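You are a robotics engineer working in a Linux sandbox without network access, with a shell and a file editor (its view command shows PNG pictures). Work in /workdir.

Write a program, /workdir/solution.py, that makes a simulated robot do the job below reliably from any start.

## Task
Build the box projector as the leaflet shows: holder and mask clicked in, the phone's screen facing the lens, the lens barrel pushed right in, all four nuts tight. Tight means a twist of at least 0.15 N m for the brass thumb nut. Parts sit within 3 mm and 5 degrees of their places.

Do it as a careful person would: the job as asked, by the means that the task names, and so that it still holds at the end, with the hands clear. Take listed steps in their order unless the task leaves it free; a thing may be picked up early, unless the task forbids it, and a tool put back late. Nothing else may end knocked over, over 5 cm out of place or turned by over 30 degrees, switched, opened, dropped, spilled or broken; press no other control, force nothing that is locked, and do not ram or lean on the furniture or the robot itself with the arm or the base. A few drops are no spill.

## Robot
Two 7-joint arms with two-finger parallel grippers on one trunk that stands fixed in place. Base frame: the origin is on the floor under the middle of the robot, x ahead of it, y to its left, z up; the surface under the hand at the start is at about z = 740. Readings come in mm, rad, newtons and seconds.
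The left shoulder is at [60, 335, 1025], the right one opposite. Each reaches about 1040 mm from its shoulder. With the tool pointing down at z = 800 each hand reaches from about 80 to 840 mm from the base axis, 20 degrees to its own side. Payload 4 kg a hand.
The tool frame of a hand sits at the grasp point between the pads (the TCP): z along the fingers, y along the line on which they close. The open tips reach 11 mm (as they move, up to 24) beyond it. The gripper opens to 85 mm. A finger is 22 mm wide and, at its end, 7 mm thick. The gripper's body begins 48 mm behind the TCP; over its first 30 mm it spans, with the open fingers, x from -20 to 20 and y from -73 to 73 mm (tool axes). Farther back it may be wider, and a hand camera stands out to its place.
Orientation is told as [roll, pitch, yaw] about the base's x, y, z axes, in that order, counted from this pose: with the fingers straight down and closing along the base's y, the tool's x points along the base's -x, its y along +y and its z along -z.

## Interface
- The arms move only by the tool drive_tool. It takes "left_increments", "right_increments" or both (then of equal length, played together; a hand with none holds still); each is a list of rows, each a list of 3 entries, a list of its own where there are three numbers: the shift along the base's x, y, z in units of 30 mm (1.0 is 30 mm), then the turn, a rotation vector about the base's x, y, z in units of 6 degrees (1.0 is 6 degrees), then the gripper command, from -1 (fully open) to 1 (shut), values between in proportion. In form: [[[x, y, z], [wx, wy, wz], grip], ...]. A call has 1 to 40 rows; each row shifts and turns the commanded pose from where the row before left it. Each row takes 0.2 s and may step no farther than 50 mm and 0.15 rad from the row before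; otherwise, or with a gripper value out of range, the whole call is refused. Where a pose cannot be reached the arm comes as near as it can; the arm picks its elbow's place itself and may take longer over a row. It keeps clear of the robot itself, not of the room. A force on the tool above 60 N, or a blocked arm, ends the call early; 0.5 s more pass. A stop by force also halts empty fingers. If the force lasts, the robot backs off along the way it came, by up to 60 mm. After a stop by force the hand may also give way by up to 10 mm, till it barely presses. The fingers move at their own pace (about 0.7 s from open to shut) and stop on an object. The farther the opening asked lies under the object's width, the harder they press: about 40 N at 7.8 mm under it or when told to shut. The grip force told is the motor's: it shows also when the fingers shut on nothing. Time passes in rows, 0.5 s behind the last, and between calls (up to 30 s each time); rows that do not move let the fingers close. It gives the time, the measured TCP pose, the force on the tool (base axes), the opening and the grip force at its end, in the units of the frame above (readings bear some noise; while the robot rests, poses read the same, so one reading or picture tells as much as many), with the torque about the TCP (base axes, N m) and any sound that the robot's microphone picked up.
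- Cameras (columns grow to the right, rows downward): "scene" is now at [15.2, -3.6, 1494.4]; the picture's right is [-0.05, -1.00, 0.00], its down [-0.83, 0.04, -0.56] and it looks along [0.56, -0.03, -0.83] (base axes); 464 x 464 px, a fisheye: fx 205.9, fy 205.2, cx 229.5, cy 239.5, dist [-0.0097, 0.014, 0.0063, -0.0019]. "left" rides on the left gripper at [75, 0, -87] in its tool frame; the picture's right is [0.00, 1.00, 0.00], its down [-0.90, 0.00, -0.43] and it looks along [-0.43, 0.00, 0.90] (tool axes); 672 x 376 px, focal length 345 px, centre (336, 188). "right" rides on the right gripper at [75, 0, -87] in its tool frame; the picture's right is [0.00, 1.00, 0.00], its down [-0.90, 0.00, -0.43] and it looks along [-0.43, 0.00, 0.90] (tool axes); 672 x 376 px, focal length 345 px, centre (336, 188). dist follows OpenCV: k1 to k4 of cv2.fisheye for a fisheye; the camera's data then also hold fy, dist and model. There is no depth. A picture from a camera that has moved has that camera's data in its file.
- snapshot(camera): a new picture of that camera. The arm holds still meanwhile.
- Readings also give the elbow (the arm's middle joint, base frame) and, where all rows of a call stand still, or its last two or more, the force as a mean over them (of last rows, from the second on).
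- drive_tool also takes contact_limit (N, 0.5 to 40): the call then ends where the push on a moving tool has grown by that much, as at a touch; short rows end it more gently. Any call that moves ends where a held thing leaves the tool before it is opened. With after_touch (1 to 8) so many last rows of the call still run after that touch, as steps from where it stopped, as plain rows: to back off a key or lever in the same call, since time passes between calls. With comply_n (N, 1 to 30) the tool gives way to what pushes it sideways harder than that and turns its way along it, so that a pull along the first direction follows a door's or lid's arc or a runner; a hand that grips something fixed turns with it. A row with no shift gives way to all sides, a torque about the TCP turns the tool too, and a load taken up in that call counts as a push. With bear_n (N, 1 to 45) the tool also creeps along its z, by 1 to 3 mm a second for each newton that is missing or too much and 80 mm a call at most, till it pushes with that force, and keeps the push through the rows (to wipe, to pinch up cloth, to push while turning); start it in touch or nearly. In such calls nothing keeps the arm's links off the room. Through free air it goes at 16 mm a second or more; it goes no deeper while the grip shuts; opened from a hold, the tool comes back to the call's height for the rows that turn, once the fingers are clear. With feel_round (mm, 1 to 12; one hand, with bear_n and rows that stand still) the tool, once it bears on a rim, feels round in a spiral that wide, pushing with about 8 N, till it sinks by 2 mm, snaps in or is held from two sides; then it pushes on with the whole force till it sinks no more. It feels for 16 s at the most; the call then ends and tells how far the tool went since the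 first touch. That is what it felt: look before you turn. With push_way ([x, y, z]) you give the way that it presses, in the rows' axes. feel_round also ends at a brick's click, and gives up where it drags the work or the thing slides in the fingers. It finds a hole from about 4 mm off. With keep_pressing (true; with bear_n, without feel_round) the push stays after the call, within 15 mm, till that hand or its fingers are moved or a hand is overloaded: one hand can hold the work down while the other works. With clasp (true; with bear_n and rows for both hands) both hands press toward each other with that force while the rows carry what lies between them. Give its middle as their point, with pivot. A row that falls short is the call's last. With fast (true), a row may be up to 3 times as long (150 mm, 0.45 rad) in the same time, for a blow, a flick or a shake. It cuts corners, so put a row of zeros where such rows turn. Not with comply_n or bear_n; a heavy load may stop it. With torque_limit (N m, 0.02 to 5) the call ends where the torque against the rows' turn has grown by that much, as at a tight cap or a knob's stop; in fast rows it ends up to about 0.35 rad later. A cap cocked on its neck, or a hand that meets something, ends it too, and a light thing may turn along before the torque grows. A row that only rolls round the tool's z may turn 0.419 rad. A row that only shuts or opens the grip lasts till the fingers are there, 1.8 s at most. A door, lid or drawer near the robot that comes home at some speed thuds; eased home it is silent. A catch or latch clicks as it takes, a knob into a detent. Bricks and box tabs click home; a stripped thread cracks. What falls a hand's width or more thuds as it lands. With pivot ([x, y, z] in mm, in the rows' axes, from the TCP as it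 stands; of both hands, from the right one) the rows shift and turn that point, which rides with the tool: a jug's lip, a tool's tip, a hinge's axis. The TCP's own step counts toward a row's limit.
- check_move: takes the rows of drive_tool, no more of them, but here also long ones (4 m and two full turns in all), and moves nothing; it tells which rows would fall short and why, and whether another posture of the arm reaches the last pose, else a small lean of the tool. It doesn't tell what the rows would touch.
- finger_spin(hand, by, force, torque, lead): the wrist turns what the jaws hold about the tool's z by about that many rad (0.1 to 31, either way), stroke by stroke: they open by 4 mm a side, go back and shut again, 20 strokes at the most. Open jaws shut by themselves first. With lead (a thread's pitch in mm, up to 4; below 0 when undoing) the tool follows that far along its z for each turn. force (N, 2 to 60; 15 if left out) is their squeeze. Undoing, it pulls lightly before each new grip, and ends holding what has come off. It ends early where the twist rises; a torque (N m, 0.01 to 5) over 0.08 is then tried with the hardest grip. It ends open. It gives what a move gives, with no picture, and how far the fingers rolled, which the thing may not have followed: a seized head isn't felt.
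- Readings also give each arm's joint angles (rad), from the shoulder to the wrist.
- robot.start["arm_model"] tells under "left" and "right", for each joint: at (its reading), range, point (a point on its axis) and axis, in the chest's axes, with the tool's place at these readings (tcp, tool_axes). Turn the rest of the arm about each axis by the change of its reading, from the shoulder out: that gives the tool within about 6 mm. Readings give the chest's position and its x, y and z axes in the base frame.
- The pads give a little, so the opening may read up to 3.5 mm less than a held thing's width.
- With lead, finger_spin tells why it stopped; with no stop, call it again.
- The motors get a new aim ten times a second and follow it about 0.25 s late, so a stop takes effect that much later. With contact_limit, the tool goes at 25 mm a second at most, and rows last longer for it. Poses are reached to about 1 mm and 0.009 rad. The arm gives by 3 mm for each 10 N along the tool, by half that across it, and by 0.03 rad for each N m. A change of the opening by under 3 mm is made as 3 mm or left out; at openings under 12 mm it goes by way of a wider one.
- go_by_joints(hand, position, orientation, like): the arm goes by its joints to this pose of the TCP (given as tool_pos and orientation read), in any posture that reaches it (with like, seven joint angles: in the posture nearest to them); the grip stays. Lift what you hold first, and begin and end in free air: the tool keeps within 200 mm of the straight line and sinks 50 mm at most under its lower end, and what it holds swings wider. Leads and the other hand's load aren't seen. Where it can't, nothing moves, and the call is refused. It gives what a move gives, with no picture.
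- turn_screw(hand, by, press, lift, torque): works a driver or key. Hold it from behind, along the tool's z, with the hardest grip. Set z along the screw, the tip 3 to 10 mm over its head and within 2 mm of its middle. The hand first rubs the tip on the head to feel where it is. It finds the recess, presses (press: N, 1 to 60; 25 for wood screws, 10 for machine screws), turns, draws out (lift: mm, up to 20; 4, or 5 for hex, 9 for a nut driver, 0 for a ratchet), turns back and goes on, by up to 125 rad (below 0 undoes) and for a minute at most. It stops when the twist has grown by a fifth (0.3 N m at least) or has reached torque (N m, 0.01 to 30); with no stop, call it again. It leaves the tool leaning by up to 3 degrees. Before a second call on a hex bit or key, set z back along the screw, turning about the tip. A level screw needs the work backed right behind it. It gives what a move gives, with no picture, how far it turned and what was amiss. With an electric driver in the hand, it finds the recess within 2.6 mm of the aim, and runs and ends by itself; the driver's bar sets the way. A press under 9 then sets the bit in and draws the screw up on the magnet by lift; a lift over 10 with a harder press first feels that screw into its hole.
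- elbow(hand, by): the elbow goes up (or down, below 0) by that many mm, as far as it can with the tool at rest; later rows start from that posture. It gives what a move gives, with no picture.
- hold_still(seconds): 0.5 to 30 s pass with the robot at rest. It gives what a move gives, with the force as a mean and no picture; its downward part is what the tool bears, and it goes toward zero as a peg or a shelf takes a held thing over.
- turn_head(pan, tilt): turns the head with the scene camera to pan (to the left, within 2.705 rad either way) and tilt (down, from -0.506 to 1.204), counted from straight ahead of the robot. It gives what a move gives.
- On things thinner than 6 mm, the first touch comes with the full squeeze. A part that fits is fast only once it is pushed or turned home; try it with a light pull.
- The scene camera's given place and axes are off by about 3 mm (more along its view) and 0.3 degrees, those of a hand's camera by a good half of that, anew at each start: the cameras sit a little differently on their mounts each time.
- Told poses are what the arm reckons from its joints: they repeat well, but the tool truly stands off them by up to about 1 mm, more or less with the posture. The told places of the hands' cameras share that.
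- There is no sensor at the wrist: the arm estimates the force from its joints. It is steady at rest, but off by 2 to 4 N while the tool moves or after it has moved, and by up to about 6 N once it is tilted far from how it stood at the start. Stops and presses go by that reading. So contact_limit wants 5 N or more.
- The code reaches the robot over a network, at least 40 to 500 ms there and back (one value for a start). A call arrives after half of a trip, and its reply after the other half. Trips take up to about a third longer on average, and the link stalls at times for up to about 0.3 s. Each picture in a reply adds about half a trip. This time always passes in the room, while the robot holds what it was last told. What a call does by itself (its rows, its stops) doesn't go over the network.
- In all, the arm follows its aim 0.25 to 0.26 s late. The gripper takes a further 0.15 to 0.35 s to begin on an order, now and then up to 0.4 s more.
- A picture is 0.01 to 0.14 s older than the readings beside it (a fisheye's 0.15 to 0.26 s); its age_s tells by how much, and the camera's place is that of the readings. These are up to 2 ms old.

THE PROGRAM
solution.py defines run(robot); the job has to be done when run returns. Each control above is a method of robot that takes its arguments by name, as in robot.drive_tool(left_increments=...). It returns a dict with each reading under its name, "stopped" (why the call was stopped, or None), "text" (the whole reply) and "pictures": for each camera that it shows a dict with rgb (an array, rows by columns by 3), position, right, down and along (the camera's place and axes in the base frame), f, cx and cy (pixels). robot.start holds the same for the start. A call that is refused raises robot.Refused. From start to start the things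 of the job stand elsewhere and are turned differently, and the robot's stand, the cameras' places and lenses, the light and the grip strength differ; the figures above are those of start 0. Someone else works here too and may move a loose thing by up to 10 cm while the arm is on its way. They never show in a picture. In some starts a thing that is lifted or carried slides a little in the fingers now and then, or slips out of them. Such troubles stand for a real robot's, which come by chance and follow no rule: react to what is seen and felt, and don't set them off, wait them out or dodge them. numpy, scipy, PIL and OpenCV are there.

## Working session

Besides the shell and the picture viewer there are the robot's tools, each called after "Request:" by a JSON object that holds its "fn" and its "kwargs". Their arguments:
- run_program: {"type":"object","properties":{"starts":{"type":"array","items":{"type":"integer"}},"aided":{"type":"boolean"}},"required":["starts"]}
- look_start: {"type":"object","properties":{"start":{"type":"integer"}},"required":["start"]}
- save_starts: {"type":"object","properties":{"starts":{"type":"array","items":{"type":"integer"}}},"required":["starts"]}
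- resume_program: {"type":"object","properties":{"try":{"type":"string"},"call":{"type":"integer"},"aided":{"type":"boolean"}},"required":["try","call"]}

Start 0 reads:
clock: 0.0
left_tool_pos: [439.4, 135.2, 1047.6]
left_orientation: [0.0, 0.0, 0.0]
left_contact_force: [0.0, 0.0, 0.0]
left_ft_torque: [0.0, 0.0, 0.0]
left_opening: 85.1
left_grasp_force: 0.1
left_joint angles: [0.093, 0.339, -0.534, 1.494, 0.175, 1.356, 2.503]
left_elbow: [196.0, 323.9, 1423.0]
right_tool_pos: [485.7, -245.1, 1067.1]
right_orientation: [0.0, -0.002, 0.0]
right_contact_force: [0.0, 0.0, 0.0]
right_ft_torque: [0.0, 0.0, 0.0]
right_opening: 85.1
right_grasp_force: 0.1
right_joint angles: [-0.504, 0.531, -1.175, 1.41, 0.489, 1.515, 2.496]
right_elbow: [238.1, -438.0, 1391.0]
chest position: [0.1, -0.1, 1024.7]
chest axes: [[1.0, 0.0004, 0.0], [-0.0004, 1.0, 0.0], [0.0, 0.0, 1.0]]
head pan, tilt: [-0.051, 0.974]
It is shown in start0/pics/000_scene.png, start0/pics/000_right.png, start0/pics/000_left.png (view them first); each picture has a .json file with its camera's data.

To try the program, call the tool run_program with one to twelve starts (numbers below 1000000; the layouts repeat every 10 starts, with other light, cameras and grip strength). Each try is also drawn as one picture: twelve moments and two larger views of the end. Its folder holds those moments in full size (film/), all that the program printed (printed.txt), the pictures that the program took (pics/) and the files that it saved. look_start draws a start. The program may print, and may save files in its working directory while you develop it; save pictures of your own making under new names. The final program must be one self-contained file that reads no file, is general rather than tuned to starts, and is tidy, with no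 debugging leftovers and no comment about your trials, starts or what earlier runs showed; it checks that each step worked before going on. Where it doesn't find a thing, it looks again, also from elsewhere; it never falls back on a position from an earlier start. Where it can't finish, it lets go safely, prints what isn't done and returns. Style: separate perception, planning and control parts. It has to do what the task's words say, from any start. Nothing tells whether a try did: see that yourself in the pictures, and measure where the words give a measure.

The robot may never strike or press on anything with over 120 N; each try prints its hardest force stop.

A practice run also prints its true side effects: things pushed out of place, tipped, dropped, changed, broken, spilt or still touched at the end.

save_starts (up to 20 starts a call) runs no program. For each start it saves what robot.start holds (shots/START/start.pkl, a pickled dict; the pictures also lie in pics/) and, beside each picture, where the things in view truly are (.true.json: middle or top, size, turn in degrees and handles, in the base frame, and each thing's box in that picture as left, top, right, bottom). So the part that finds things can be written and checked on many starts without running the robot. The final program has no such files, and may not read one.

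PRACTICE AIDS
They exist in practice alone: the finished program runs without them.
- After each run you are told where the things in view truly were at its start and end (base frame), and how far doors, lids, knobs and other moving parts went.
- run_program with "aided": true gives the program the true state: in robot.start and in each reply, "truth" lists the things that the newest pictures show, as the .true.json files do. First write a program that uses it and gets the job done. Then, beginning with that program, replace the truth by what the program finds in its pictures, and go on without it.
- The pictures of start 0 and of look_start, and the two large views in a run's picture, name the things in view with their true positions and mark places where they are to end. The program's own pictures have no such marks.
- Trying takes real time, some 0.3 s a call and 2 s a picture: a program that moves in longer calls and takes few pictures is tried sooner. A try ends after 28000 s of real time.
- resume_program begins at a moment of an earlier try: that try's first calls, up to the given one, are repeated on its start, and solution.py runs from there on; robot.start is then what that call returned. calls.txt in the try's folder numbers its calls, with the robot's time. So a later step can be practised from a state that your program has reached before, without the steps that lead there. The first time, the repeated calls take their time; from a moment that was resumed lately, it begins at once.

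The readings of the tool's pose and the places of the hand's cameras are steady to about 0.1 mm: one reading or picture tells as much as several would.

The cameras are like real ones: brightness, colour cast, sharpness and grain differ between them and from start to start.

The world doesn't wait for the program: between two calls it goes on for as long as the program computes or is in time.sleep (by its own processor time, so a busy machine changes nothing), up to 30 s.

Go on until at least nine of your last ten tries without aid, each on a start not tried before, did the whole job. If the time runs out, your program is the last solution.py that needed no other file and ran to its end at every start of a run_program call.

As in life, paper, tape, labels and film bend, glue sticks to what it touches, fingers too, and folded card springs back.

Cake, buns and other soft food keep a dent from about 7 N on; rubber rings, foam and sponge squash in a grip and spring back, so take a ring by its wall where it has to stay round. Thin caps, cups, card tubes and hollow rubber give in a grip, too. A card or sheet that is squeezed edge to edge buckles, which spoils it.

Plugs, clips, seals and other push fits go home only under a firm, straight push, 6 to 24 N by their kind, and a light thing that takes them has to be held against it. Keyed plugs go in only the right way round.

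```bash
cd /workdir; ls -laR . | head -50; nproc; free -g; python3 -c "import cv2, scipy, numpy; print(cv2.__version__, scipy.__version__, numpy.__version__)"
```

```text
.:
total 16
drwxr-xr-x  4 agent agent 4096 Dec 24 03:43 .
drwxr-xr-x 22 root  root  4096 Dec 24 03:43 ..
drwxr-xr-x  2 agent agent 4096 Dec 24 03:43 pics
drwxr-xr-x  3 agent agent 4096 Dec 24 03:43 start0

./pics:
total 8
drwxr-xr-x 2 agent agent 4096 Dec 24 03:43 .
drwxr-xr-x 4 agent agent 4096 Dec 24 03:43 ..

./start0:
total 12
drwxr-xr-x 3 agent agent 4096 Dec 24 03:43 .
drwxr-xr-x 4 agent agent 4096 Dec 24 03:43 ..
drwxr-xr-x 2 agent agent 4096 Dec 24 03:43 pics

./start0/pics:
total 956
drwxr-xr-x 2 agent agent   4096 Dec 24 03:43 .
drwxr-xr-x 3 agent agent   4096 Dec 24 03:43 ..
-rw-r--r-- 1 agent agent    189 Jan  1  1970 000_left.json
-rw-r--r-- 1 agent agent 323789 Jan  1  1970 000_left.png
-rw-r--r-- 1 agent agent    193 Jan  1  1970 000_right.json
-rw-r--r-- 1 agent agent 348452 Jan  1  1970 000_right.png
-rw-r--r-- 1 agent agent    268 Jan  1  1970 000_scene.json
-rw-r--r-- 1 agent agent 277335 Jan  1  1970 000_scene.png
2
               total        used        free      shared  buff/cache   available
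Mem:               3           0           3           0           0           3
Swap:              0           0           0
4.12.0 1.16.1 2.3.5
```

View /workdir/start0/pics/000_scene.png

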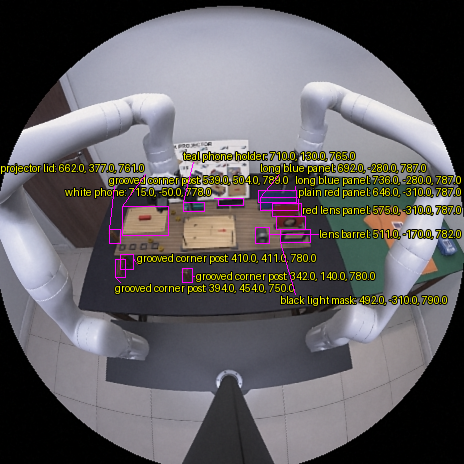

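View /workdir/start0/pics/000_right.png

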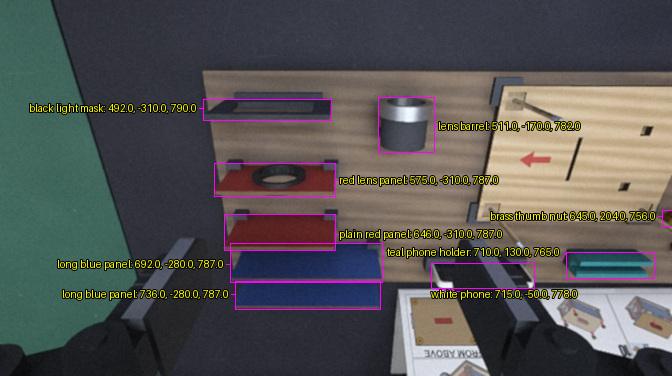

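View /workdir/start0/pics/000_left.png

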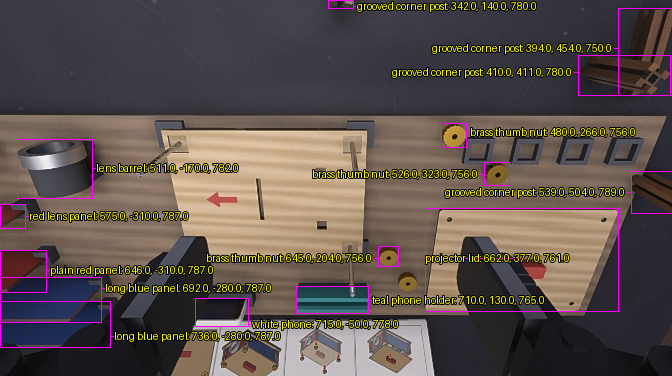

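Request:
{"fn": "save_starts", "kwargs": {"starts": [0,1,2,3,4,5,6,7,8,9]}}

```text
shots/0: start.pkl, pics/000_scene.true.json, pics/000_right.true.json, pics/000_left.true.json
shots/1: start.pkl, pics/000_scene.true.json, pics/000_right.true.json, pics/000_left.true.json
shots/2: start.pkl, pics/000_scene.true.json, pics/000_right.true.json, pics/000_left.true.json
shots/3: start.pkl, pics/000_scene.true.json, pics/000_right.true.json, pics/000_left.true.json
shots/4: start.pkl, pics/000_scene.true.json, pics/000_right.true.json, pics/000_left.true.json
shots/5: start.pkl, pics/000_scene.true.json, pics/000_right.true.json, pics/000_left.true.json
shots/6: start.pkl, pics/000_scene.true.json, pics/000_right.true.json, pics/000_left.true.json
shots/7: start.pkl, pics/000_scene.true.json, pics/000_right.true.json, pics/000_left.true.json
shots/8: start.pkl, pics/000_scene.true.json, pics/000_right.true.json, pics/000_left.true.json
shots/9: start.pkl, pics/000_scene.true.json, pics/000_right.true.json, pics/000_left.true.json
```

Request:
{"fn": "look_start", "kwargs": {"start": 1}}

```text
clock: 0.0
left_tool_pos: [447.3, 309.0, 1041.6]
left_orientation: [0.0, -0.002, 0.002]
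left_contact_force: [0.0, 0.0, 0.0]
left_ft_torque: [0.0, 0.0, 0.0]
left_opening: 85.0
left_grasp_force: 0.0
left_joint angles: [-0.841, 0.668, -1.567, 1.616, 0.668, 1.531, 2.386]
left_elbow: [221.1, 528.0, 1358.9]
right_tool_pos: [440.3, -132.2, 1096.4]
right_orientation: [0.0, 0.0, 0.002]
right_contact_force: [0.0, 0.0, 0.0]
right_ft_torque: [0.0, 0.0, 0.0]
right_opening: 85.0
right_grasp_force: 0.1
right_joint angles: [0.087, 0.328, -0.567, 1.354, 0.175, 1.51, 2.503]
right_elbow: [193.1, -325.1, 1424.0]
chest position: [-0.0, 0.0, 1024.7]
chest axes: [[1.0, 0.0004, 0.0], [-0.0004, 1.0, 0.0], [0.0, 0.0, 1.0]]
head pan, tilt: [0.257, 1.012]
pictures: runs/002_start1/pics/000_scene.png, runs/002_start1/pics/000_right.png, runs/002_start1/pics/000_left.png
```

```bash
cd /workdir; cat start0/pics/*.json; ls -R . | head -100
```

```text
{"position": [365.7, 135.9, 1135.0], "right": [0.0015, 1.0, 0.0019], "down": [0.9029, -0.0021, 0.43], "along": [0.43, 0.0011, -0.9029], "f": 345.3, "cx": 336.0, "cy": 188.0, "age_s": 0.017}{"position": [410.4, -245.7, 1153.3], "right": [0.0015, 1.0, 0.001], "down": [0.9022, -0.0017, 0.4313], "along": [0.4313, 0.0003, -0.9022], "f": 345.3, "cx": 336.0, "cy": 188.0, "age_s": 0.037}{"position": [15.2, -3.6, 1494.4], "right": [-0.0498, -0.9988, 0.0], "down": [-0.826, 0.0412, -0.5622], "along": [0.5615, -0.028, -0.827], "f": 205.9, "cx": 229.5, "cy": 239.5, "fy": 205.2, "dist": [-0.0097, 0.014, 0.0063, -0.0019], "model": "fisheye", "age_s": 0.189}.:
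pics
runs
shots
start0

./pics:

./runs:
002_start1

./runs/002_start1:
pics

./runs/002_start1/pics:
000_left.json
000_left.png
000_right.json
000_right.png
000_scene.json
000_scene.png

./shots:
0
1
2
3
4
5
6
7
8
9

./shots/0:
pics
start.pkl

./shots/0/pics:
000_left.json
000_left.png
000_left.true.json
000_right.json
000_right.png
000_right.true.json
000_scene.json
000_scene.png
000_scene.true.json

./shots/1:
pics
start.pkl

./shots/1/pics:
000_left.json
000_left.png
000_left.true.json
000_right.json
000_right.png
000_right.true.json
000_scene.json
000_scene.png
000_scene.true.json

./shots/2:
pics
start.pkl

./shots/2/pics:
000_left.json
000_left.png
000_left.true.json
000_right.json
000_right.png
000_right.true.json
000_scene.json
000_scene.png
000_scene.true.json

./shots/3:
pics
start.pkl

./shots/3/pics:
000_left.json
000_left.png
000_left.true.json
000_right.json
000_right.png
000_right.true.json
000_scene.json
000_scene.png
000_scene.true.json

./shots/4:
pics
start.pkl

./shots/4/pics:
000_left.json
```

```bash
cd /workdir; for c in scene left right; do echo $c; python3 -c "
import json
d=json.load(open('shots/0/pics/000_$c.true.json'))
for x in (d if isinstance(d,list) else d.items()): print(x)
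"; done; python3 -c "
import pickle
d=pickle.load(open('shots/0/start.pkl','rb'))
for k,v in d.items():
    if k!='pictures': print(k,':',v)
"
```

```text
scene
('time_s', 0.0)
('things', [{'name': 'white phone', 'centre': [715.0, -50.0, 778.0], 'size': [58.0, 124.0, 8.0], 'yaw': 180.0, 'tilt': 90, 'foot_top_z': [749.0, 807.0], 'box': [218, 198, 243, 205]}, {'name': 'grooved corner post', 'centre': [394.0, 454.0, 750.0], 'size': [20.0, 20.0, 80.0], 'yaw': -84.0, 'tilt': 90, 'foot_top_z': [740.0, 760.0], 'box': [115, 259, 125, 277]}, {'name': 'grooved corner post', 'centre': [410.0, 411.0, 780.0], 'size': [20.0, 20.0, 80.0], 'yaw': 63.0, 'tilt': 0, 'foot_top_z': [740.0, 820.0], 'box': [120, 254, 133, 269]}, {'name': 'grooved corner post', 'centre': [539.0, 504.0, 789.0], 'size': [20.0, 20.0, 80.0], 'yaw': 108.0, 'tilt': 0, 'foot_top_z': [749.0, 829.0], 'box': [109, 229, 120, 243]}, {'name': 'grooved corner post', 'centre': [342.0, 140.0, 780.0], 'size': [20.0, 20.0, 80.0], 'yaw': 80.0, 'tilt': 0, 'foot_top_z': [740.0, 820.0], 'box': [182, 268, 192, 282]}, {'name': 'long blue panel', 'centre': [736.0, -280.0, 787.0], 'size': [184.0, 4.0, 76.0], 'yaw': -90.0, 'tilt': 0, 'foot_top_z': [749.0, 825.0], 'box': [258, 190, 296, 202]}, {'name': 'long blue panel', 'centre': [692.0, -280.0, 787.0], 'size': [184.0, 4.0, 76.0], 'yaw': -90.0, 'tilt': 0, 'foot_top_z': [749.0, 825.0], 'box': [260, 197, 298, 210]}, {'name': 'plain red panel', 'centre': [646.0, -310.0, 787.0], 'size': [128.0, 4.0, 76.0], 'yaw': -90.0, 'tilt': 0, 'foot_top_z': [749.0, 825.0], 'box': [272, 203, 301, 216]}, {'name': 'red lens panel', 'centre': [575.0, -310.0, 787.0], 'size': [128.0, 14.0, 76.0], 'yaw': -90.0, 'tilt': 0, 'foot_top_z': [749.0, 825.0], 'box': [276, 216, 305, 229]}, {'name': 'lens barrel', 'centre':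 [511.0, -170.0, 782.0], 'size': [57.0, 57.0, 48.0], 'yaw': -90.0, 'tilt': 90, 'foot_top_z': [753.0, 810.0], 'box': [255, 227, 269, 243]}, {'name': 'projector lid', 'centre': [662.0, 377.0, 761.0], 'size': [224.0, 168.0, 24.0], 'yaw': -90.0, 'tilt': 0, 'foot_top_z': [749.0, 773.0], 'box': [122, 206, 168, 235]}, {'name': 'teal phone holder', 'centre': [710.0, 130.0, 765.0], 'size': [26.0, 96.0, 31.0], 'yaw': 0.0, 'tilt': 0, 'foot_top_z': [750.0, 781.0], 'box': [183, 202, 204, 211]}, {'name': 'black light mask', 'centre': [492.0, -310.0, 790.0], 'size': [5.0, 120.0, 80.0], 'yaw': 0.0, 'tilt': 0, 'foot_top_z': [750.0, 830.0], 'box': [280, 229, 310, 242]}, {'name': 'brass thumb nut', 'centre': [480.0, 266.0, 756.0], 'size': [25.0, 25.0, 14.0], 'yaw': -54.0, 'tilt': 0, 'foot_top_z': [749.0, 763.0]}, {'name': 'brass thumb nut', 'centre': [526.0, 323.0, 756.0], 'size': [25.0, 25.0, 14.0], 'yaw': 13.0, 'tilt': 0, 'foot_top_z': [749.0, 763.0]}, {'name': 'brass thumb nut', 'centre': [645.0, 204.0, 756.0], 'size': [25.0, 25.0, 14.0], 'yaw': -167.0, 'tilt': 0, 'foot_top_z': [749.0, 763.0]}])
left
('time_s', 0.0)
('things', [{'name': 'white phone', 'centre': [715.0, -50.0, 778.0], 'size': [58.0, 124.0, 8.0], 'yaw': 180.0, 'tilt': 90, 'foot_top_z': [749.0, 807.0], 'box': [195, 298, 248, 326]}, {'name': 'grooved corner post', 'centre': [394.0, 454.0, 750.0], 'size': [20.0, 20.0, 80.0], 'yaw': -84.0, 'tilt': 90, 'foot_top_z': [740.0, 760.0], 'box': [618, 8, 672, 95]}, {'name': 'grooved corner post', 'centre': [410.0, 411.0, 780.0], 'size': [20.0, 20.0, 80.0], 'yaw': 63.0, 'tilt': 0, 'foot_top_z': [740.0, 820.0], 'box': [578, 55, 670, 95]}, {'name': 'grooved corner post', 'centre': [539.0, 504.0, 789.0], 'size': [20.0, 20.0, 80.0], 'yaw': 108.0, 'tilt': 0, 'foot_top_z': [749.0, 829.0], 'box':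 [631, 171, 672, 213]}, {'name': 'grooved corner post', 'centre': [342.0, 140.0, 780.0], 'size': [20.0, 20.0, 80.0], 'yaw': 80.0, 'tilt': 0, 'foot_top_z': [740.0, 820.0], 'box': [328, 0, 353, 8]}, {'name': 'long blue panel', 'centre': [736.0, -280.0, 787.0], 'size': [184.0, 4.0, 76.0], 'yaw': -90.0, 'tilt': 0, 'foot_top_z': [749.0, 825.0], 'box': [0, 301, 110, 347]}, {'name': 'long blue panel', 'centre': [692.0, -280.0, 787.0], 'size': [184.0, 4.0, 76.0], 'yaw': -90.0, 'tilt': 0, 'foot_top_z': [749.0, 825.0], 'box': [0, 277, 101, 322]}, {'name': 'plain red panel', 'centre': [646.0, -310.0, 787.0], 'size': [128.0, 4.0, 76.0], 'yaw': -90.0, 'tilt': 0, 'foot_top_z': [749.0, 825.0], 'box': [0, 250, 46, 292]}, {'name': 'red lens panel', 'centre': [575.0, -310.0, 787.0], 'size': [128.0, 14.0, 76.0], 'yaw': -90.0, 'tilt': 0, 'foot_top_z': [749.0, 825.0], 'box': [0, 204, 25, 228]}, {'name': 'lens barrel', 'centre': [511.0, -170.0, 782.0], 'size': [57.0, 57.0, 48.0], 'yaw': -90.0, 'tilt': 90, 'foot_top_z': [753.0, 810.0], 'box': [17, 139, 92, 198]}, {'name': 'projector lid', 'centre': [662.0, 377.0, 761.0], 'size': [224.0, 168.0, 24.0], 'yaw': -90.0, 'tilt': 0, 'foot_top_z': [749.0, 773.0], 'box': [425, 208, 618, 311]}, {'name': 'teal phone holder', 'centre': [710.0, 130.0, 765.0], 'size': [26.0, 96.0, 31.0], 'yaw': 0.0, 'tilt': 0, 'foot_top_z': [750.0, 781.0], 'box': [296, 286, 368, 313]}, {'name': 'black light mask', 'centre': [492.0, -310.0, 790.0], 'size': [5.0, 120.0, 80.0], 'yaw': 0.0, 'tilt': 0, 'foot_top_z': [750.0, 830.0]}, {'name': 'brass thumb nut', 'centre': [480.0, 266.0, 756.0], 'size': [25.0, 25.0, 14.0], 'yaw': -54.0, 'tilt': 0, 'foot_top_z': [749.0, 763.0], 'box': [441, 123, 466, 147]}, {'name': 'brass thumb nut', 'centre': [526.0, 323.0, 756.0], 'size': [25.0, 25.0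, 14.0], 'yaw': 13.0, 'tilt': 0, 'foot_top_z': [749.0, 763.0], 'box': [484, 162, 509, 185]}, {'name': 'brass thumb nut', 'centre': [645.0, 204.0, 756.0], 'size': [25.0, 25.0, 14.0], 'yaw': -167.0, 'tilt': 0, 'foot_top_z': [749.0, 763.0], 'box': [378, 246, 398, 266]}])
right
('time_s', 0.0)
('things', [{'name': 'white phone', 'centre': [715.0, -50.0, 778.0], 'size': [58.0, 124.0, 8.0], 'yaw': 180.0, 'tilt': 90, 'foot_top_z': [749.0, 807.0], 'box': [431, 263, 534, 288]}, {'name': 'grooved corner post', 'centre': [394.0, 454.0, 750.0], 'size': [20.0, 20.0, 80.0], 'yaw': -84.0, 'tilt': 90, 'foot_top_z': [740.0, 760.0]}, {'name': 'grooved corner post', 'centre': [410.0, 411.0, 780.0], 'size': [20.0, 20.0, 80.0], 'yaw': 63.0, 'tilt': 0, 'foot_top_z': [740.0, 820.0]}, {'name': 'grooved corner post', 'centre': [539.0, 504.0, 789.0], 'size': [20.0, 20.0, 80.0], 'yaw': 108.0, 'tilt': 0, 'foot_top_z': [749.0, 829.0]}, {'name': 'grooved corner post', 'centre': [342.0, 140.0, 780.0], 'size': [20.0, 20.0, 80.0], 'yaw': 80.0, 'tilt': 0, 'foot_top_z': [740.0, 820.0]}, {'name': 'long blue panel', 'centre': [736.0, -280.0, 787.0], 'size': [184.0, 4.0, 76.0], 'yaw': -90.0, 'tilt': 0, 'foot_top_z': [749.0, 825.0], 'box': [235, 281, 380, 309]}, {'name': 'long blue panel', 'centre': [692.0, -280.0, 787.0], 'size': [184.0, 4.0, 76.0], 'yaw': -90.0, 'tilt': 0, 'foot_top_z': [749.0, 825.0], 'box': [230, 243, 382, 282]}, {'name': 'plain red panel', 'centre': [646.0, -310.0, 787.0], 'size': [128.0, 4.0, 76.0], 'yaw': -90.0, 'tilt': 0, 'foot_top_z': [749.0, 825.0], 'box': [224, 214, 335, 250]}, {'name': 'red lens panel', 'centre': [575.0, -310.0, 787.0], 'size': [128.0, 14.0, 76.0], 'yaw': -90.0, 'tilt': 0, 'foot_top_z': [749.0, 825.0], 'box': [214, 163, 335, 196]}, {'name': 'lens barrel', 'centre':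 [511.0, -170.0, 782.0], 'size': [57.0, 57.0, 48.0], 'yaw': -90.0, 'tilt': 90, 'foot_top_z': [753.0, 810.0], 'box': [378, 97, 434, 152]}, {'name': 'projector lid', 'centre': [662.0, 377.0, 761.0], 'size': [224.0, 168.0, 24.0], 'yaw': -90.0, 'tilt': 0, 'foot_top_z': [749.0, 773.0]}, {'name': 'teal phone holder', 'centre': [710.0, 130.0, 765.0], 'size': [26.0, 96.0, 31.0], 'yaw': 0.0, 'tilt': 0, 'foot_top_z': [750.0, 781.0], 'box': [566, 252, 654, 278]}, {'name': 'black light mask', 'centre': [492.0, -310.0, 790.0], 'size': [5.0, 120.0, 80.0], 'yaw': 0.0, 'tilt': 0, 'foot_top_z': [750.0, 830.0], 'box': [203, 99, 331, 120]}, {'name': 'brass thumb nut', 'centre': [480.0, 266.0, 756.0], 'size': [25.0, 25.0, 14.0], 'yaw': -54.0, 'tilt': 0, 'foot_top_z': [749.0, 763.0]}, {'name': 'brass thumb nut', 'centre': [526.0, 323.0, 756.0], 'size': [25.0, 25.0, 14.0], 'yaw': 13.0, 'tilt': 0, 'foot_top_z': [749.0, 763.0]}, {'name': 'brass thumb nut', 'centre': [645.0, 204.0, 756.0], 'size': [25.0, 25.0, 14.0], 'yaw': -167.0, 'tilt': 0, 'foot_top_z': [749.0, 763.0], 'box': [662, 210, 672, 226]}])
stopped : None
text : clock: 0.0
left_tool_pos: [439.4, 135.2, 1047.6]
left_orientation: [0.0, 0.0, 0.0]
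left_contact_force: [0.0, 0.0, 0.0]
left_ft_torque: [0.0, 0.0, 0.0]
left_opening: 85.1
left_grasp_force: 0.1
left_joint angles: [0.093, 0.339, -0.534, 1.494, 0.175, 1.356, 2.503]
left_elbow: [196.0, 323.9, 1423.0]
right_tool_pos: [485.7, -245.1, 1067.1]
right_orientation: [0.0, -0.002, 0.0]
right_contact_force: [0.0, 0.0, 0.0]
right_ft_torque: [0.0, 0.0, 0.0]
right_opening: 85.1
right_grasp_force: 0.1
right_joint angles: [-0.504, 0.531, -1.175, 1.41, 0.489, 1.515, 2.496]
right_elbow: [238.1, -438.0, 1391.0]
chest position: [0.1, -0.1, 1024.7]
chest axes: [[1.0, 0.0004, 0.0], [-0.0004, 1.0, 0.0], [0.0, 0.0, 1.0]]
head pan, tilt: [-0.051, 0.974]
clock : 0.0
left_tool_pos : [439.4, 135.2, 1047.6]
left_orientation : [0.0, 0.0, 0.0]
left_contact_force : [0.0, 0.0, 0.0]
left_ft_torque : [0.0, 0.0, 0.0]
left_opening : 85.1
left_grasp_force : 0.1
left_joint angles : [0.093, 0.339, -0.534, 1.494, 0.175, 1.356, 2.503]
left_elbow : [196.0, 323.9, 1423.0]
right_tool_pos : [485.7, -245.1, 1067.1]
right_orientation : [0.0, -0.002, 0.0]
right_contact_force : [0.0, 0.0, 0.0]
right_ft_torque : [0.0, 0.0, 0.0]
right_opening : 85.1
right_grasp_force : 0.1
right_joint angles : [-0.504, 0.531, -1.175, 1.41, 0.489, 1.515, 2.496]
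right_elbow : [238.1, -438.0, 1391.0]
chest position : [0.1, -0.1, 1024.7]
chest axes : [[1.0, 0.0004, 0.0], [-0.0004, 1.0, 0.0], [0.0, 0.0, 1.0]]
head pan, tilt : [-0.051, 0.974]
arm_model : {'left': {'at': [0.09285, 0.33824, -0.53355, 1.49435, 0.17418, 1.35612, 2.50367], 'range': [[-3.05433, 3.05433], [-2.19911, 2.19911], [-3.05433, 3.05433], [0.03491, 2.53073], [-3.05433, 3.05433], [-2.04204, 2.04204], [-3.05433, 3.05433]], 'point': [[60.0, 330.0, -128.4], [60.5, 335.3, 0.0], [130.6, 335.2, 198.5], [196.6, 323.6, 398.0], [356.5, 197.0, 354.7], [439.5, 135.2, 332.2], [439.5, 135.1, 164.7]], 'axis': [[0.0, 0.0, -1.0], [0.0927, 0.9957, 0.0], [0.3304, -0.0308, 0.9433], [0.5576, 0.8128, -0.1688], [0.7845, -0.5824, -0.2128], [0.5962, 0.8029, 0.0006], [0.0005, 0.0004, -1.0]], 'slides': [False, False, False, False, False, False, False], 'tcp': [439.6, 135.1, 22.7], 'tool_axes': [[-1.0, 0.0008, -0.0005], [0.0008, 1.0, 0.0004], [0.0005, 0.0004, -1.0]]}, 'right': {'at': [-0.5044, 0.53058, -1.17548, 1.41023, 0.48817, 1.51495, 2.49617], 'range': [[-3.05433, 3.05433], [-2.19911, 2.19911], [-3.05433, 3.05433], [0.03491, 2.53073], [-3.05433, 3.05433], [-2.04204, 2.04204], [-3.05433, 3.05433]], 'point': [[60.0, -330.0, -128.4], [57.4, -334.7, 0.0], [147.5, -391.7, 181.5], [237.4, -438.6, 365.9], [400.6, -308.9, 357.5], [485.0, -245.2, 351.7], [485.2, -245.2, 184.3]], 'axis': [[0.0, 0.0, 1.0], [0.4833, 0.8754, 0.0], [-0.443, 0.2446, -0.8625], [-0.5107, 0.7219, 0.467], [-0.7982, -0.5999, 0.0545], [-0.6009, 0.7993, -0.0016], [-0.002, 0.0005, 1.0]], 'slides': [False, False, False, False, False, False, False], 'tcp': [485.5, -245.3, 42.2], 'tool_axes': [[-1.0, 0.0008, -0.002], [0.0008, 1.0, -0.0005], [0.002, -0.0005, -1.0]]}}
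```

View /workdir/runs/002_start1/pics/000_scene.png

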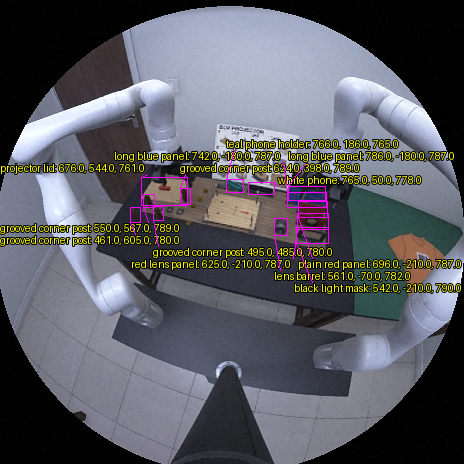

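```bash
cd /workdir; python3 -c "
import json
for s in range(10):
    seen={}
    for c in ['scene','left','right']:
        d=json.load(open(f'shots/{s}/pics/000_{c}.true.json'))
        for t in d['things']:
            seen[(t['name'],tuple(t['centre']))]=t
    print('--- start',s)
    for k,t in sorted(seen.items()):
        print('  ',t['name'],t['centre'],t['yaw'],t['tilt'],t['foot_top_z'], {k:v for k,v in t.items() if k not in ('name','centre','yaw','tilt','foot_top_z','box','size')})
"
python3 -c "
import cv2, numpy as np
for c in ['left','right']:
    ims=[cv2.imread(f'/workdir/shots/{s}/pics/000_{c}.png') for s in range(10)]
    rows=[np.hstack(ims[i:i+2]) for i in range(0,10,2)]
    cv2.imwrite(f'/workdir/pics/all_{c}.png',np.vstack(rows))
ims=[cv2.imread(f'/workdir/shots/{s}/pics/000_scene.png')[100:340,60:400] for s in range(10)]
rows=[np.hstack(ims[i:i+2]) for i in range(0,10,2)]
cv2.imwrite(f'/workdir/pics/all_scene.png',cv2.resize(np.vstack(rows),None,fx=1.6,fy=1.6,interpolation=cv2.INTER_CUBIC))
"
```

```text
--- start 0
   black light mask [492.0, -310.0, 790.0] 0.0 0 [750.0, 830.0] {}
   brass thumb nut [480.0, 266.0, 756.0] -54.0 0 [749.0, 763.0] {}
   brass thumb nut [526.0, 323.0, 756.0] 13.0 0 [749.0, 763.0] {}
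   brass thumb nut [645.0, 204.0, 756.0] -167.0 0 [749.0, 763.0] {}
   grooved corner post [342.0, 140.0, 780.0] 80.0 0 [740.0, 820.0] {}
   grooved corner post [394.0, 454.0, 750.0] -84.0 90 [740.0, 760.0] {}
   grooved corner post [410.0, 411.0, 780.0] 63.0 0 [740.0, 820.0] {}
   grooved corner post [539.0, 504.0, 789.0] 108.0 0 [749.0, 829.0] {}
   lens barrel [511.0, -170.0, 782.0] -90.0 90 [753.0, 810.0] {}
   long blue panel [692.0, -280.0, 787.0] -90.0 0 [749.0, 825.0] {}
   long blue panel [736.0, -280.0, 787.0] -90.0 0 [749.0, 825.0] {}
   plain red panel [646.0, -310.0, 787.0] -90.0 0 [749.0, 825.0] {}
   projector lid [662.0, 377.0, 761.0] -90.0 0 [749.0, 773.0] {}
   red lens panel [575.0, -310.0, 787.0] -90.0 0 [749.0, 825.0] {}
   teal phone holder [710.0, 130.0, 765.0] 0.0 0 [750.0, 781.0] {}
   white phone [715.0, -50.0, 778.0] 180.0 90 [749.0, 807.0] {}
--- start 1
   black light mask [542.0, -210.0, 790.0] 0.0 0 [750.0, 830.0] {}
   brass thumb nut [495.0, 333.0, 747.0] -166.0 0 [740.0, 754.0] {}
   brass thumb nut [594.0, 347.0, 756.0] -100.0 0 [749.0, 763.0] {}
   brass thumb nut [644.0, 333.0, 756.0] -141.0 0 [749.0, 763.0] {}
   grooved corner post [461.0, 605.0, 780.0] -41.0 0 [740.0, 820.0] {}
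   grooved corner post [495.0, 485.0, 780.0] 18.0 0 [740.0, 820.0] {}
   grooved corner post [550.0, 567.0, 789.0] -90.0 0 [749.0, 829.0] {}
   grooved corner post [624.0, 398.0, 789.0] -28.0 0 [749.0, 829.0] {}
   lens barrel [561.0, -70.0, 782.0] -90.0 90 [753.0, 810.0] {}
   long blue panel [742.0, -180.0, 787.0] -90.0 0 [749.0, 825.0] {}
   long blue panel [786.0, -180.0, 787.0] -90.0 0 [749.0, 825.0] {}
   plain red panel [696.0, -210.0, 787.0] -90.0 0 [749.0, 825.0] {}
   projector lid [676.0, 544.0, 761.0] -88.0 0 [749.0, 773.0] {}
   red lens panel [625.0, -210.0, 787.0] -90.0 0 [749.0, 825.0] {}
   teal phone holder [766.0, 186.0, 765.0] -23.0 0 [750.0, 781.0] {}
   white phone [765.0, 50.0, 778.0] 180.0 90 [749.0, 807.0] {}
--- start 2
   black light mask [492.0, -410.0, 790.0] 0.0 0 [750.0, 830.0] {}
   brass thumb nut [358.0, 115.0, 747.0] -133.0 0 [740.0, 754.0] {}
   brass thumb nut [546.0, 123.0, 756.0] -90.0 0 [749.0, 763.0] {}
   brass thumb nut [602.0, 123.0, 756.0] -90.0 0 [749.0, 763.0] {}
   grooved corner post [406.0, 137.0, 750.0] -101.0 90 [740.0, 760.0] {}
   grooved corner post [418.0, 366.0, 780.0] 141.0 0 [740.0, 820.0] {}
   grooved corner post [423.0, 251.0, 780.0] 14.0 0 [740.0, 820.0] {}
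   grooved corner post [444.0, 320.0, 780.0] -57.0 0 [740.0, 820.0] {}
   lens barrel [511.0, -270.0, 782.0] -90.0 90 [753.0, 810.0] {}
   long blue panel [692.0, -380.0, 787.0] -90.0 0 [749.0, 825.0] {}
   long blue panel [736.0, -380.0, 787.0] -90.0 0 [749.0, 825.0] {}
   plain red panel [646.0, -410.0, 787.0] -90.0 0 [749.0, 825.0] {}
   projector lid [662.0, 277.0, 761.0] -90.0 0 [749.0, 773.0] {}
   red lens panel [575.0, -410.0, 787.0] -90.0 0 [749.0, 825.0] {}
   teal phone holder [710.0, 30.0, 765.0] 0.0 0 [750.0, 781.0] {}
   white phone [715.0, -150.0, 778.0] 179.0 90 [749.0, 807.0] {}
--- start 3
   black light mask [542.0, -260.0, 790.0] 0.0 0 [750.0, 830.0] {}
   brass thumb nut [427.0, 301.0, 747.0] 139.0 0 [740.0, 754.0] {}
   brass thumb nut [591.0, 283.0, 756.0] -147.0 0 [749.0, 763.0] {}
   brass thumb nut [652.0, 273.0, 756.0] -90.0 0 [749.0, 763.0] {}
   grooved corner post [388.0, 170.0, 780.0] -162.0 0 [740.0, 820.0] {}
   grooved corner post [481.0, 423.0, 780.0] -157.0 0 [740.0, 820.0] {}
   grooved corner post [491.0, 502.0, 780.0] 16.0 0 [740.0, 820.0] {}
   grooved corner post [550.0, 517.0, 789.0] -90.0 0 [749.0, 829.0] {}
   lens barrel [561.0, -120.0, 782.0] -90.0 90 [753.0, 810.0] {}
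   long blue panel [742.0, -230.0, 787.0] -90.0 0 [749.0, 825.0] {}
   long blue panel [786.0, -230.0, 787.0] -90.0 0 [749.0, 825.0] {}
   plain red panel [696.0, -260.0, 787.0] -90.0 0 [749.0, 825.0] {}
   projector lid [714.0, 505.0, 761.0] 52.0 0 [749.0, 773.0] {}
   red lens panel [625.0, -260.0, 787.0] -90.0 0 [749.0, 825.0] {}
   teal phone holder [760.0, 180.0, 765.0] 0.0 0 [750.0, 781.0] {}
   white phone [765.0, 0.0, 778.0] 180.0 90 [749.0, 807.0] {}
--- start 4
   black light mask [492.0, -310.0, 790.0] 0.0 0 [750.0, 830.0] {}
   brass thumb nut [452.0, 261.0, 751.0] 116.0 49 [733.0, 769.0] {}
   brass thumb nut [525.0, 268.0, 756.0] -23.0 0 [749.0, 763.0] {}
   brass thumb nut [602.0, 223.0, 756.0] -90.0 0 [749.0, 763.0] {}
   grooved corner post [329.0, 266.0, 780.0] 111.0 0 [740.0, 820.0] {}
   grooved corner post [402.0, 378.0, 750.0] 103.0 90 [740.0, 760.0] {}
   grooved corner post [414.0, 498.0, 780.0] -14.0 0 [740.0, 820.0] {}
   grooved corner post [441.0, 398.0, 780.0] -78.0 0 [740.0, 820.0] {}
   lens barrel [511.0, -170.0, 782.0] -90.0 90 [753.0, 810.0] {}
   long blue panel [692.0, -280.0, 787.0] -90.0 0 [749.0, 825.0] {}
   long blue panel [736.0, -280.0, 787.0] -90.0 0 [749.0, 825.0] {}
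   plain red panel [646.0, -310.0, 787.0] -90.0 0 [749.0, 825.0] {}
   projector lid [662.0, 377.0, 761.0] -90.0 0 [749.0, 773.0] {}
   red lens panel [575.0, -310.0, 787.0] -90.0 0 [749.0, 825.0] {}
   teal phone holder [741.0, 91.0, 764.0] 1.0 0 [749.0, 780.0] {}
   white phone [715.0, -50.0, 778.0] 179.0 90 [749.0, 807.0] {}
--- start 5
   black light mask [542.0, -210.0, 790.0] 0.0 0 [750.0, 830.0] {}
   brass thumb nut [501.0, 374.0, 751.0] 158.0 41 [736.0, 766.0] {}
   brass thumb nut [575.0, 335.0, 756.0] 126.0 0 [749.0, 763.0] {}
   brass thumb nut [652.0, 323.0, 756.0] -90.0 0 [749.0, 763.0] {}
   grooved corner post [463.0, 477.0, 780.0] 153.0 0 [740.0, 820.0] {}
   grooved corner post [473.0, 574.0, 780.0] -176.0 0 [740.0, 820.0] {}
   grooved corner post [550.0, 511.0, 789.0] -90.0 0 [749.0, 829.0] {}
   grooved corner post [602.0, 422.0, 789.0] 154.0 0 [749.0, 829.0] {}
   lens barrel [561.0, -70.0, 782.0] -90.0 90 [753.0, 810.0] {}
   long blue panel [742.0, -180.0, 787.0] -90.0 0 [749.0, 825.0] {}
   long blue panel [786.0, -180.0, 787.0] -90.0 0 [749.0, 825.0] {}
   plain red panel [696.0, -210.0, 787.0] -90.0 0 [749.0, 825.0] {}
   projector lid [712.0, 477.0, 761.0] -90.0 0 [749.0, 773.0] {}
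   red lens panel [625.0, -210.0, 787.0] -90.0 0 [749.0, 825.0] {}
   teal phone holder [781.0, 303.0, 765.0] -3.0 5 [748.0, 782.0] {}
   white phone [765.0, 50.0, 778.0] 180.0 90 [749.0, 807.0] {}
--- start 6
   black light mask [542.0, -360.0, 790.0] 0.0 0 [750.0, 830.0] {}
   brass thumb nut [464.0, 132.0, 747.0] -155.0 0 [740.0, 754.0] {}
   brass thumb nut [584.0, 212.0, 756.0] -54.0 0 [749.0, 763.0] {}
   brass thumb nut [652.0, 173.0, 756.0] -90.0 0 [749.0, 763.0] {}
   grooved corner post [405.0, 164.0, 780.0] 143.0 0 [740.0, 820.0] {}
   grooved corner post [450.0, 401.0, 750.0] 101.0 90 [740.0, 760.0] {}
   grooved corner post [462.0, 289.0, 780.0] 83.0 0 [740.0, 820.0] {}
   grooved corner post [601.0, 296.0, 789.0] -32.0 0 [749.0, 829.0] {}
   lens barrel [561.0, -220.0, 782.0] -90.0 90 [753.0, 810.0] {}
   long blue panel [742.0, -330.0, 787.0] -90.0 0 [749.0, 825.0] {}
   long blue panel [786.0, -330.0, 787.0] -90.0 0 [749.0, 825.0] {}
   plain red panel [696.0, -360.0, 787.0] -90.0 0 [749.0, 825.0] {}
   projector lid [712.0, 327.0, 761.0] -90.0 0 [749.0, 773.0] {}
   red lens panel [625.0, -360.0, 787.0] -90.0 0 [749.0, 825.0] {}
   teal phone holder [760.0, 80.0, 765.0] 0.0 0 [750.0, 781.0] {}
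   white phone [765.0, -100.0, 778.0] 179.0 90 [749.0, 807.0] {}
--- start 7
   black light mask [542.0, -310.0, 790.0] 0.0 0 [750.0, 830.0] {}
   brass thumb nut [450.0, 265.0, 747.0] -102.0 0 [740.0, 754.0] {}
   brass thumb nut [591.0, 305.0, 756.0] 147.0 0 [749.0, 763.0] {}
   brass thumb nut [633.0, 201.0, 756.0] 140.0 0 [749.0, 763.0] {}
   grooved corner post [452.0, 388.0, 750.0] 69.0 90 [740.0, 760.0] {}
   grooved corner post [493.0, 413.0, 780.0] 140.0 0 [740.0, 820.0] {}
   grooved corner post [577.0, 235.0, 789.0] -111.0 0 [749.0, 829.0] {}
   grooved corner post [599.0, 494.0, 789.0] 28.0 0 [749.0, 829.0] {}
   lens barrel [561.0, -170.0, 782.0] -90.0 90 [753.0, 810.0] {}
   long blue panel [742.0, -280.0, 787.0] -90.0 0 [749.0, 825.0] {}
   long blue panel [786.0, -280.0, 787.0] -90.0 0 [749.0, 825.0] {}
   plain red panel [696.0, -310.0, 787.0] -90.0 0 [749.0, 825.0] {}
   projector lid [712.0, 377.0, 761.0] -90.0 0 [749.0, 773.0] {}
   red lens panel [625.0, -310.0, 787.0] -90.0 0 [749.0, 825.0] {}
   teal phone holder [760.0, 130.0, 765.0] 0.0 0 [750.0, 781.0] {}
   white phone [765.0, -50.0, 778.0] 180.0 90 [749.0, 807.0] {}
--- start 8
   black light mask [542.0, -210.0, 790.0] 0.0 0 [750.0, 830.0] {}
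   brass thumb nut [393.0, 288.0, 747.0] 151.0 0 [740.0, 754.0] {}
   brass thumb nut [590.0, 355.0, 756.0] 81.0 0 [749.0, 763.0] {}
   brass thumb nut [647.0, 310.0, 756.0] -45.0 0 [749.0, 763.0] {}
   grooved corner post [454.0, 415.0, 750.0] 94.0 90 [740.0, 760.0] {}
   grooved corner post [461.0, 459.0, 780.0] 14.0 0 [740.0, 820.0] {}
   grooved corner post [591.0, 525.0, 789.0] 54.0 0 [749.0, 829.0] {}
   grooved corner post [591.0, 573.0, 789.0] -173.0 0 [749.0, 829.0] {}
   lens barrel [561.0, -70.0, 782.0] -90.0 90 [753.0, 810.0] {}
   long blue panel [742.0, -180.0, 787.0] -90.0 0 [749.0, 825.0] {}
   long blue panel [786.0, -180.0, 787.0] -90.0 0 [749.0, 825.0] {}
   plain red panel [696.0, -210.0, 787.0] -90.0 0 [749.0, 825.0] {}
   projector lid [712.0, 477.0, 761.0] -90.0 0 [749.0, 773.0] {}
   red lens panel [625.0, -210.0, 787.0] -90.0 0 [749.0, 825.0] {}
   teal phone holder [804.0, 264.0, 762.0] -169.0 90 [749.0, 775.0] {}
   white phone [765.0, 50.0, 778.0] 180.0 90 [749.0, 807.0] {}
--- start 9
   black light mask [492.0, -360.0, 790.0] 0.0 0 [750.0, 830.0] {}
   brass thumb nut [371.0, 238.0, 747.0] -101.0 0 [740.0, 754.0] {}
   brass thumb nut [546.0, 173.0, 756.0] -90.0 0 [749.0, 763.0] {}
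   brass thumb nut [602.0, 173.0, 756.0] -90.0 0 [749.0, 763.0] {}
   grooved corner post [391.0, 149.0, 780.0] 68.0 0 [740.0, 820.0] {}
   grooved corner post [418.0, 288.0, 780.0] -50.0 0 [740.0, 820.0] {}
   grooved corner post [420.0, 346.0, 780.0] -34.0 0 [740.0, 820.0] {}
   grooved corner post [429.0, 398.0, 780.0] 88.0 0 [740.0, 820.0] {}
   lens barrel [511.0, -220.0, 782.0] -90.0 90 [753.0, 810.0] {}
   long blue panel [692.0, -330.0, 787.0] -90.0 0 [749.0, 825.0] {}
   long blue panel [736.0, -330.0, 787.0] -90.0 0 [749.0, 825.0] {}
   plain red panel [646.0, -360.0, 787.0] -90.0 0 [749.0, 825.0] {}
   projector lid [653.0, 417.0, 761.0] -90.0 0 [749.0, 773.0] {}
   red lens panel [575.0, -360.0, 787.0] -90.0 0 [749.0, 825.0] {}
   teal phone holder [710.0, 80.0, 765.0] 0.0 0 [750.0, 781.0] {}
   white phone [715.0, -100.0, 778.0] 180.0 90 [749.0, 807.0] {}
```

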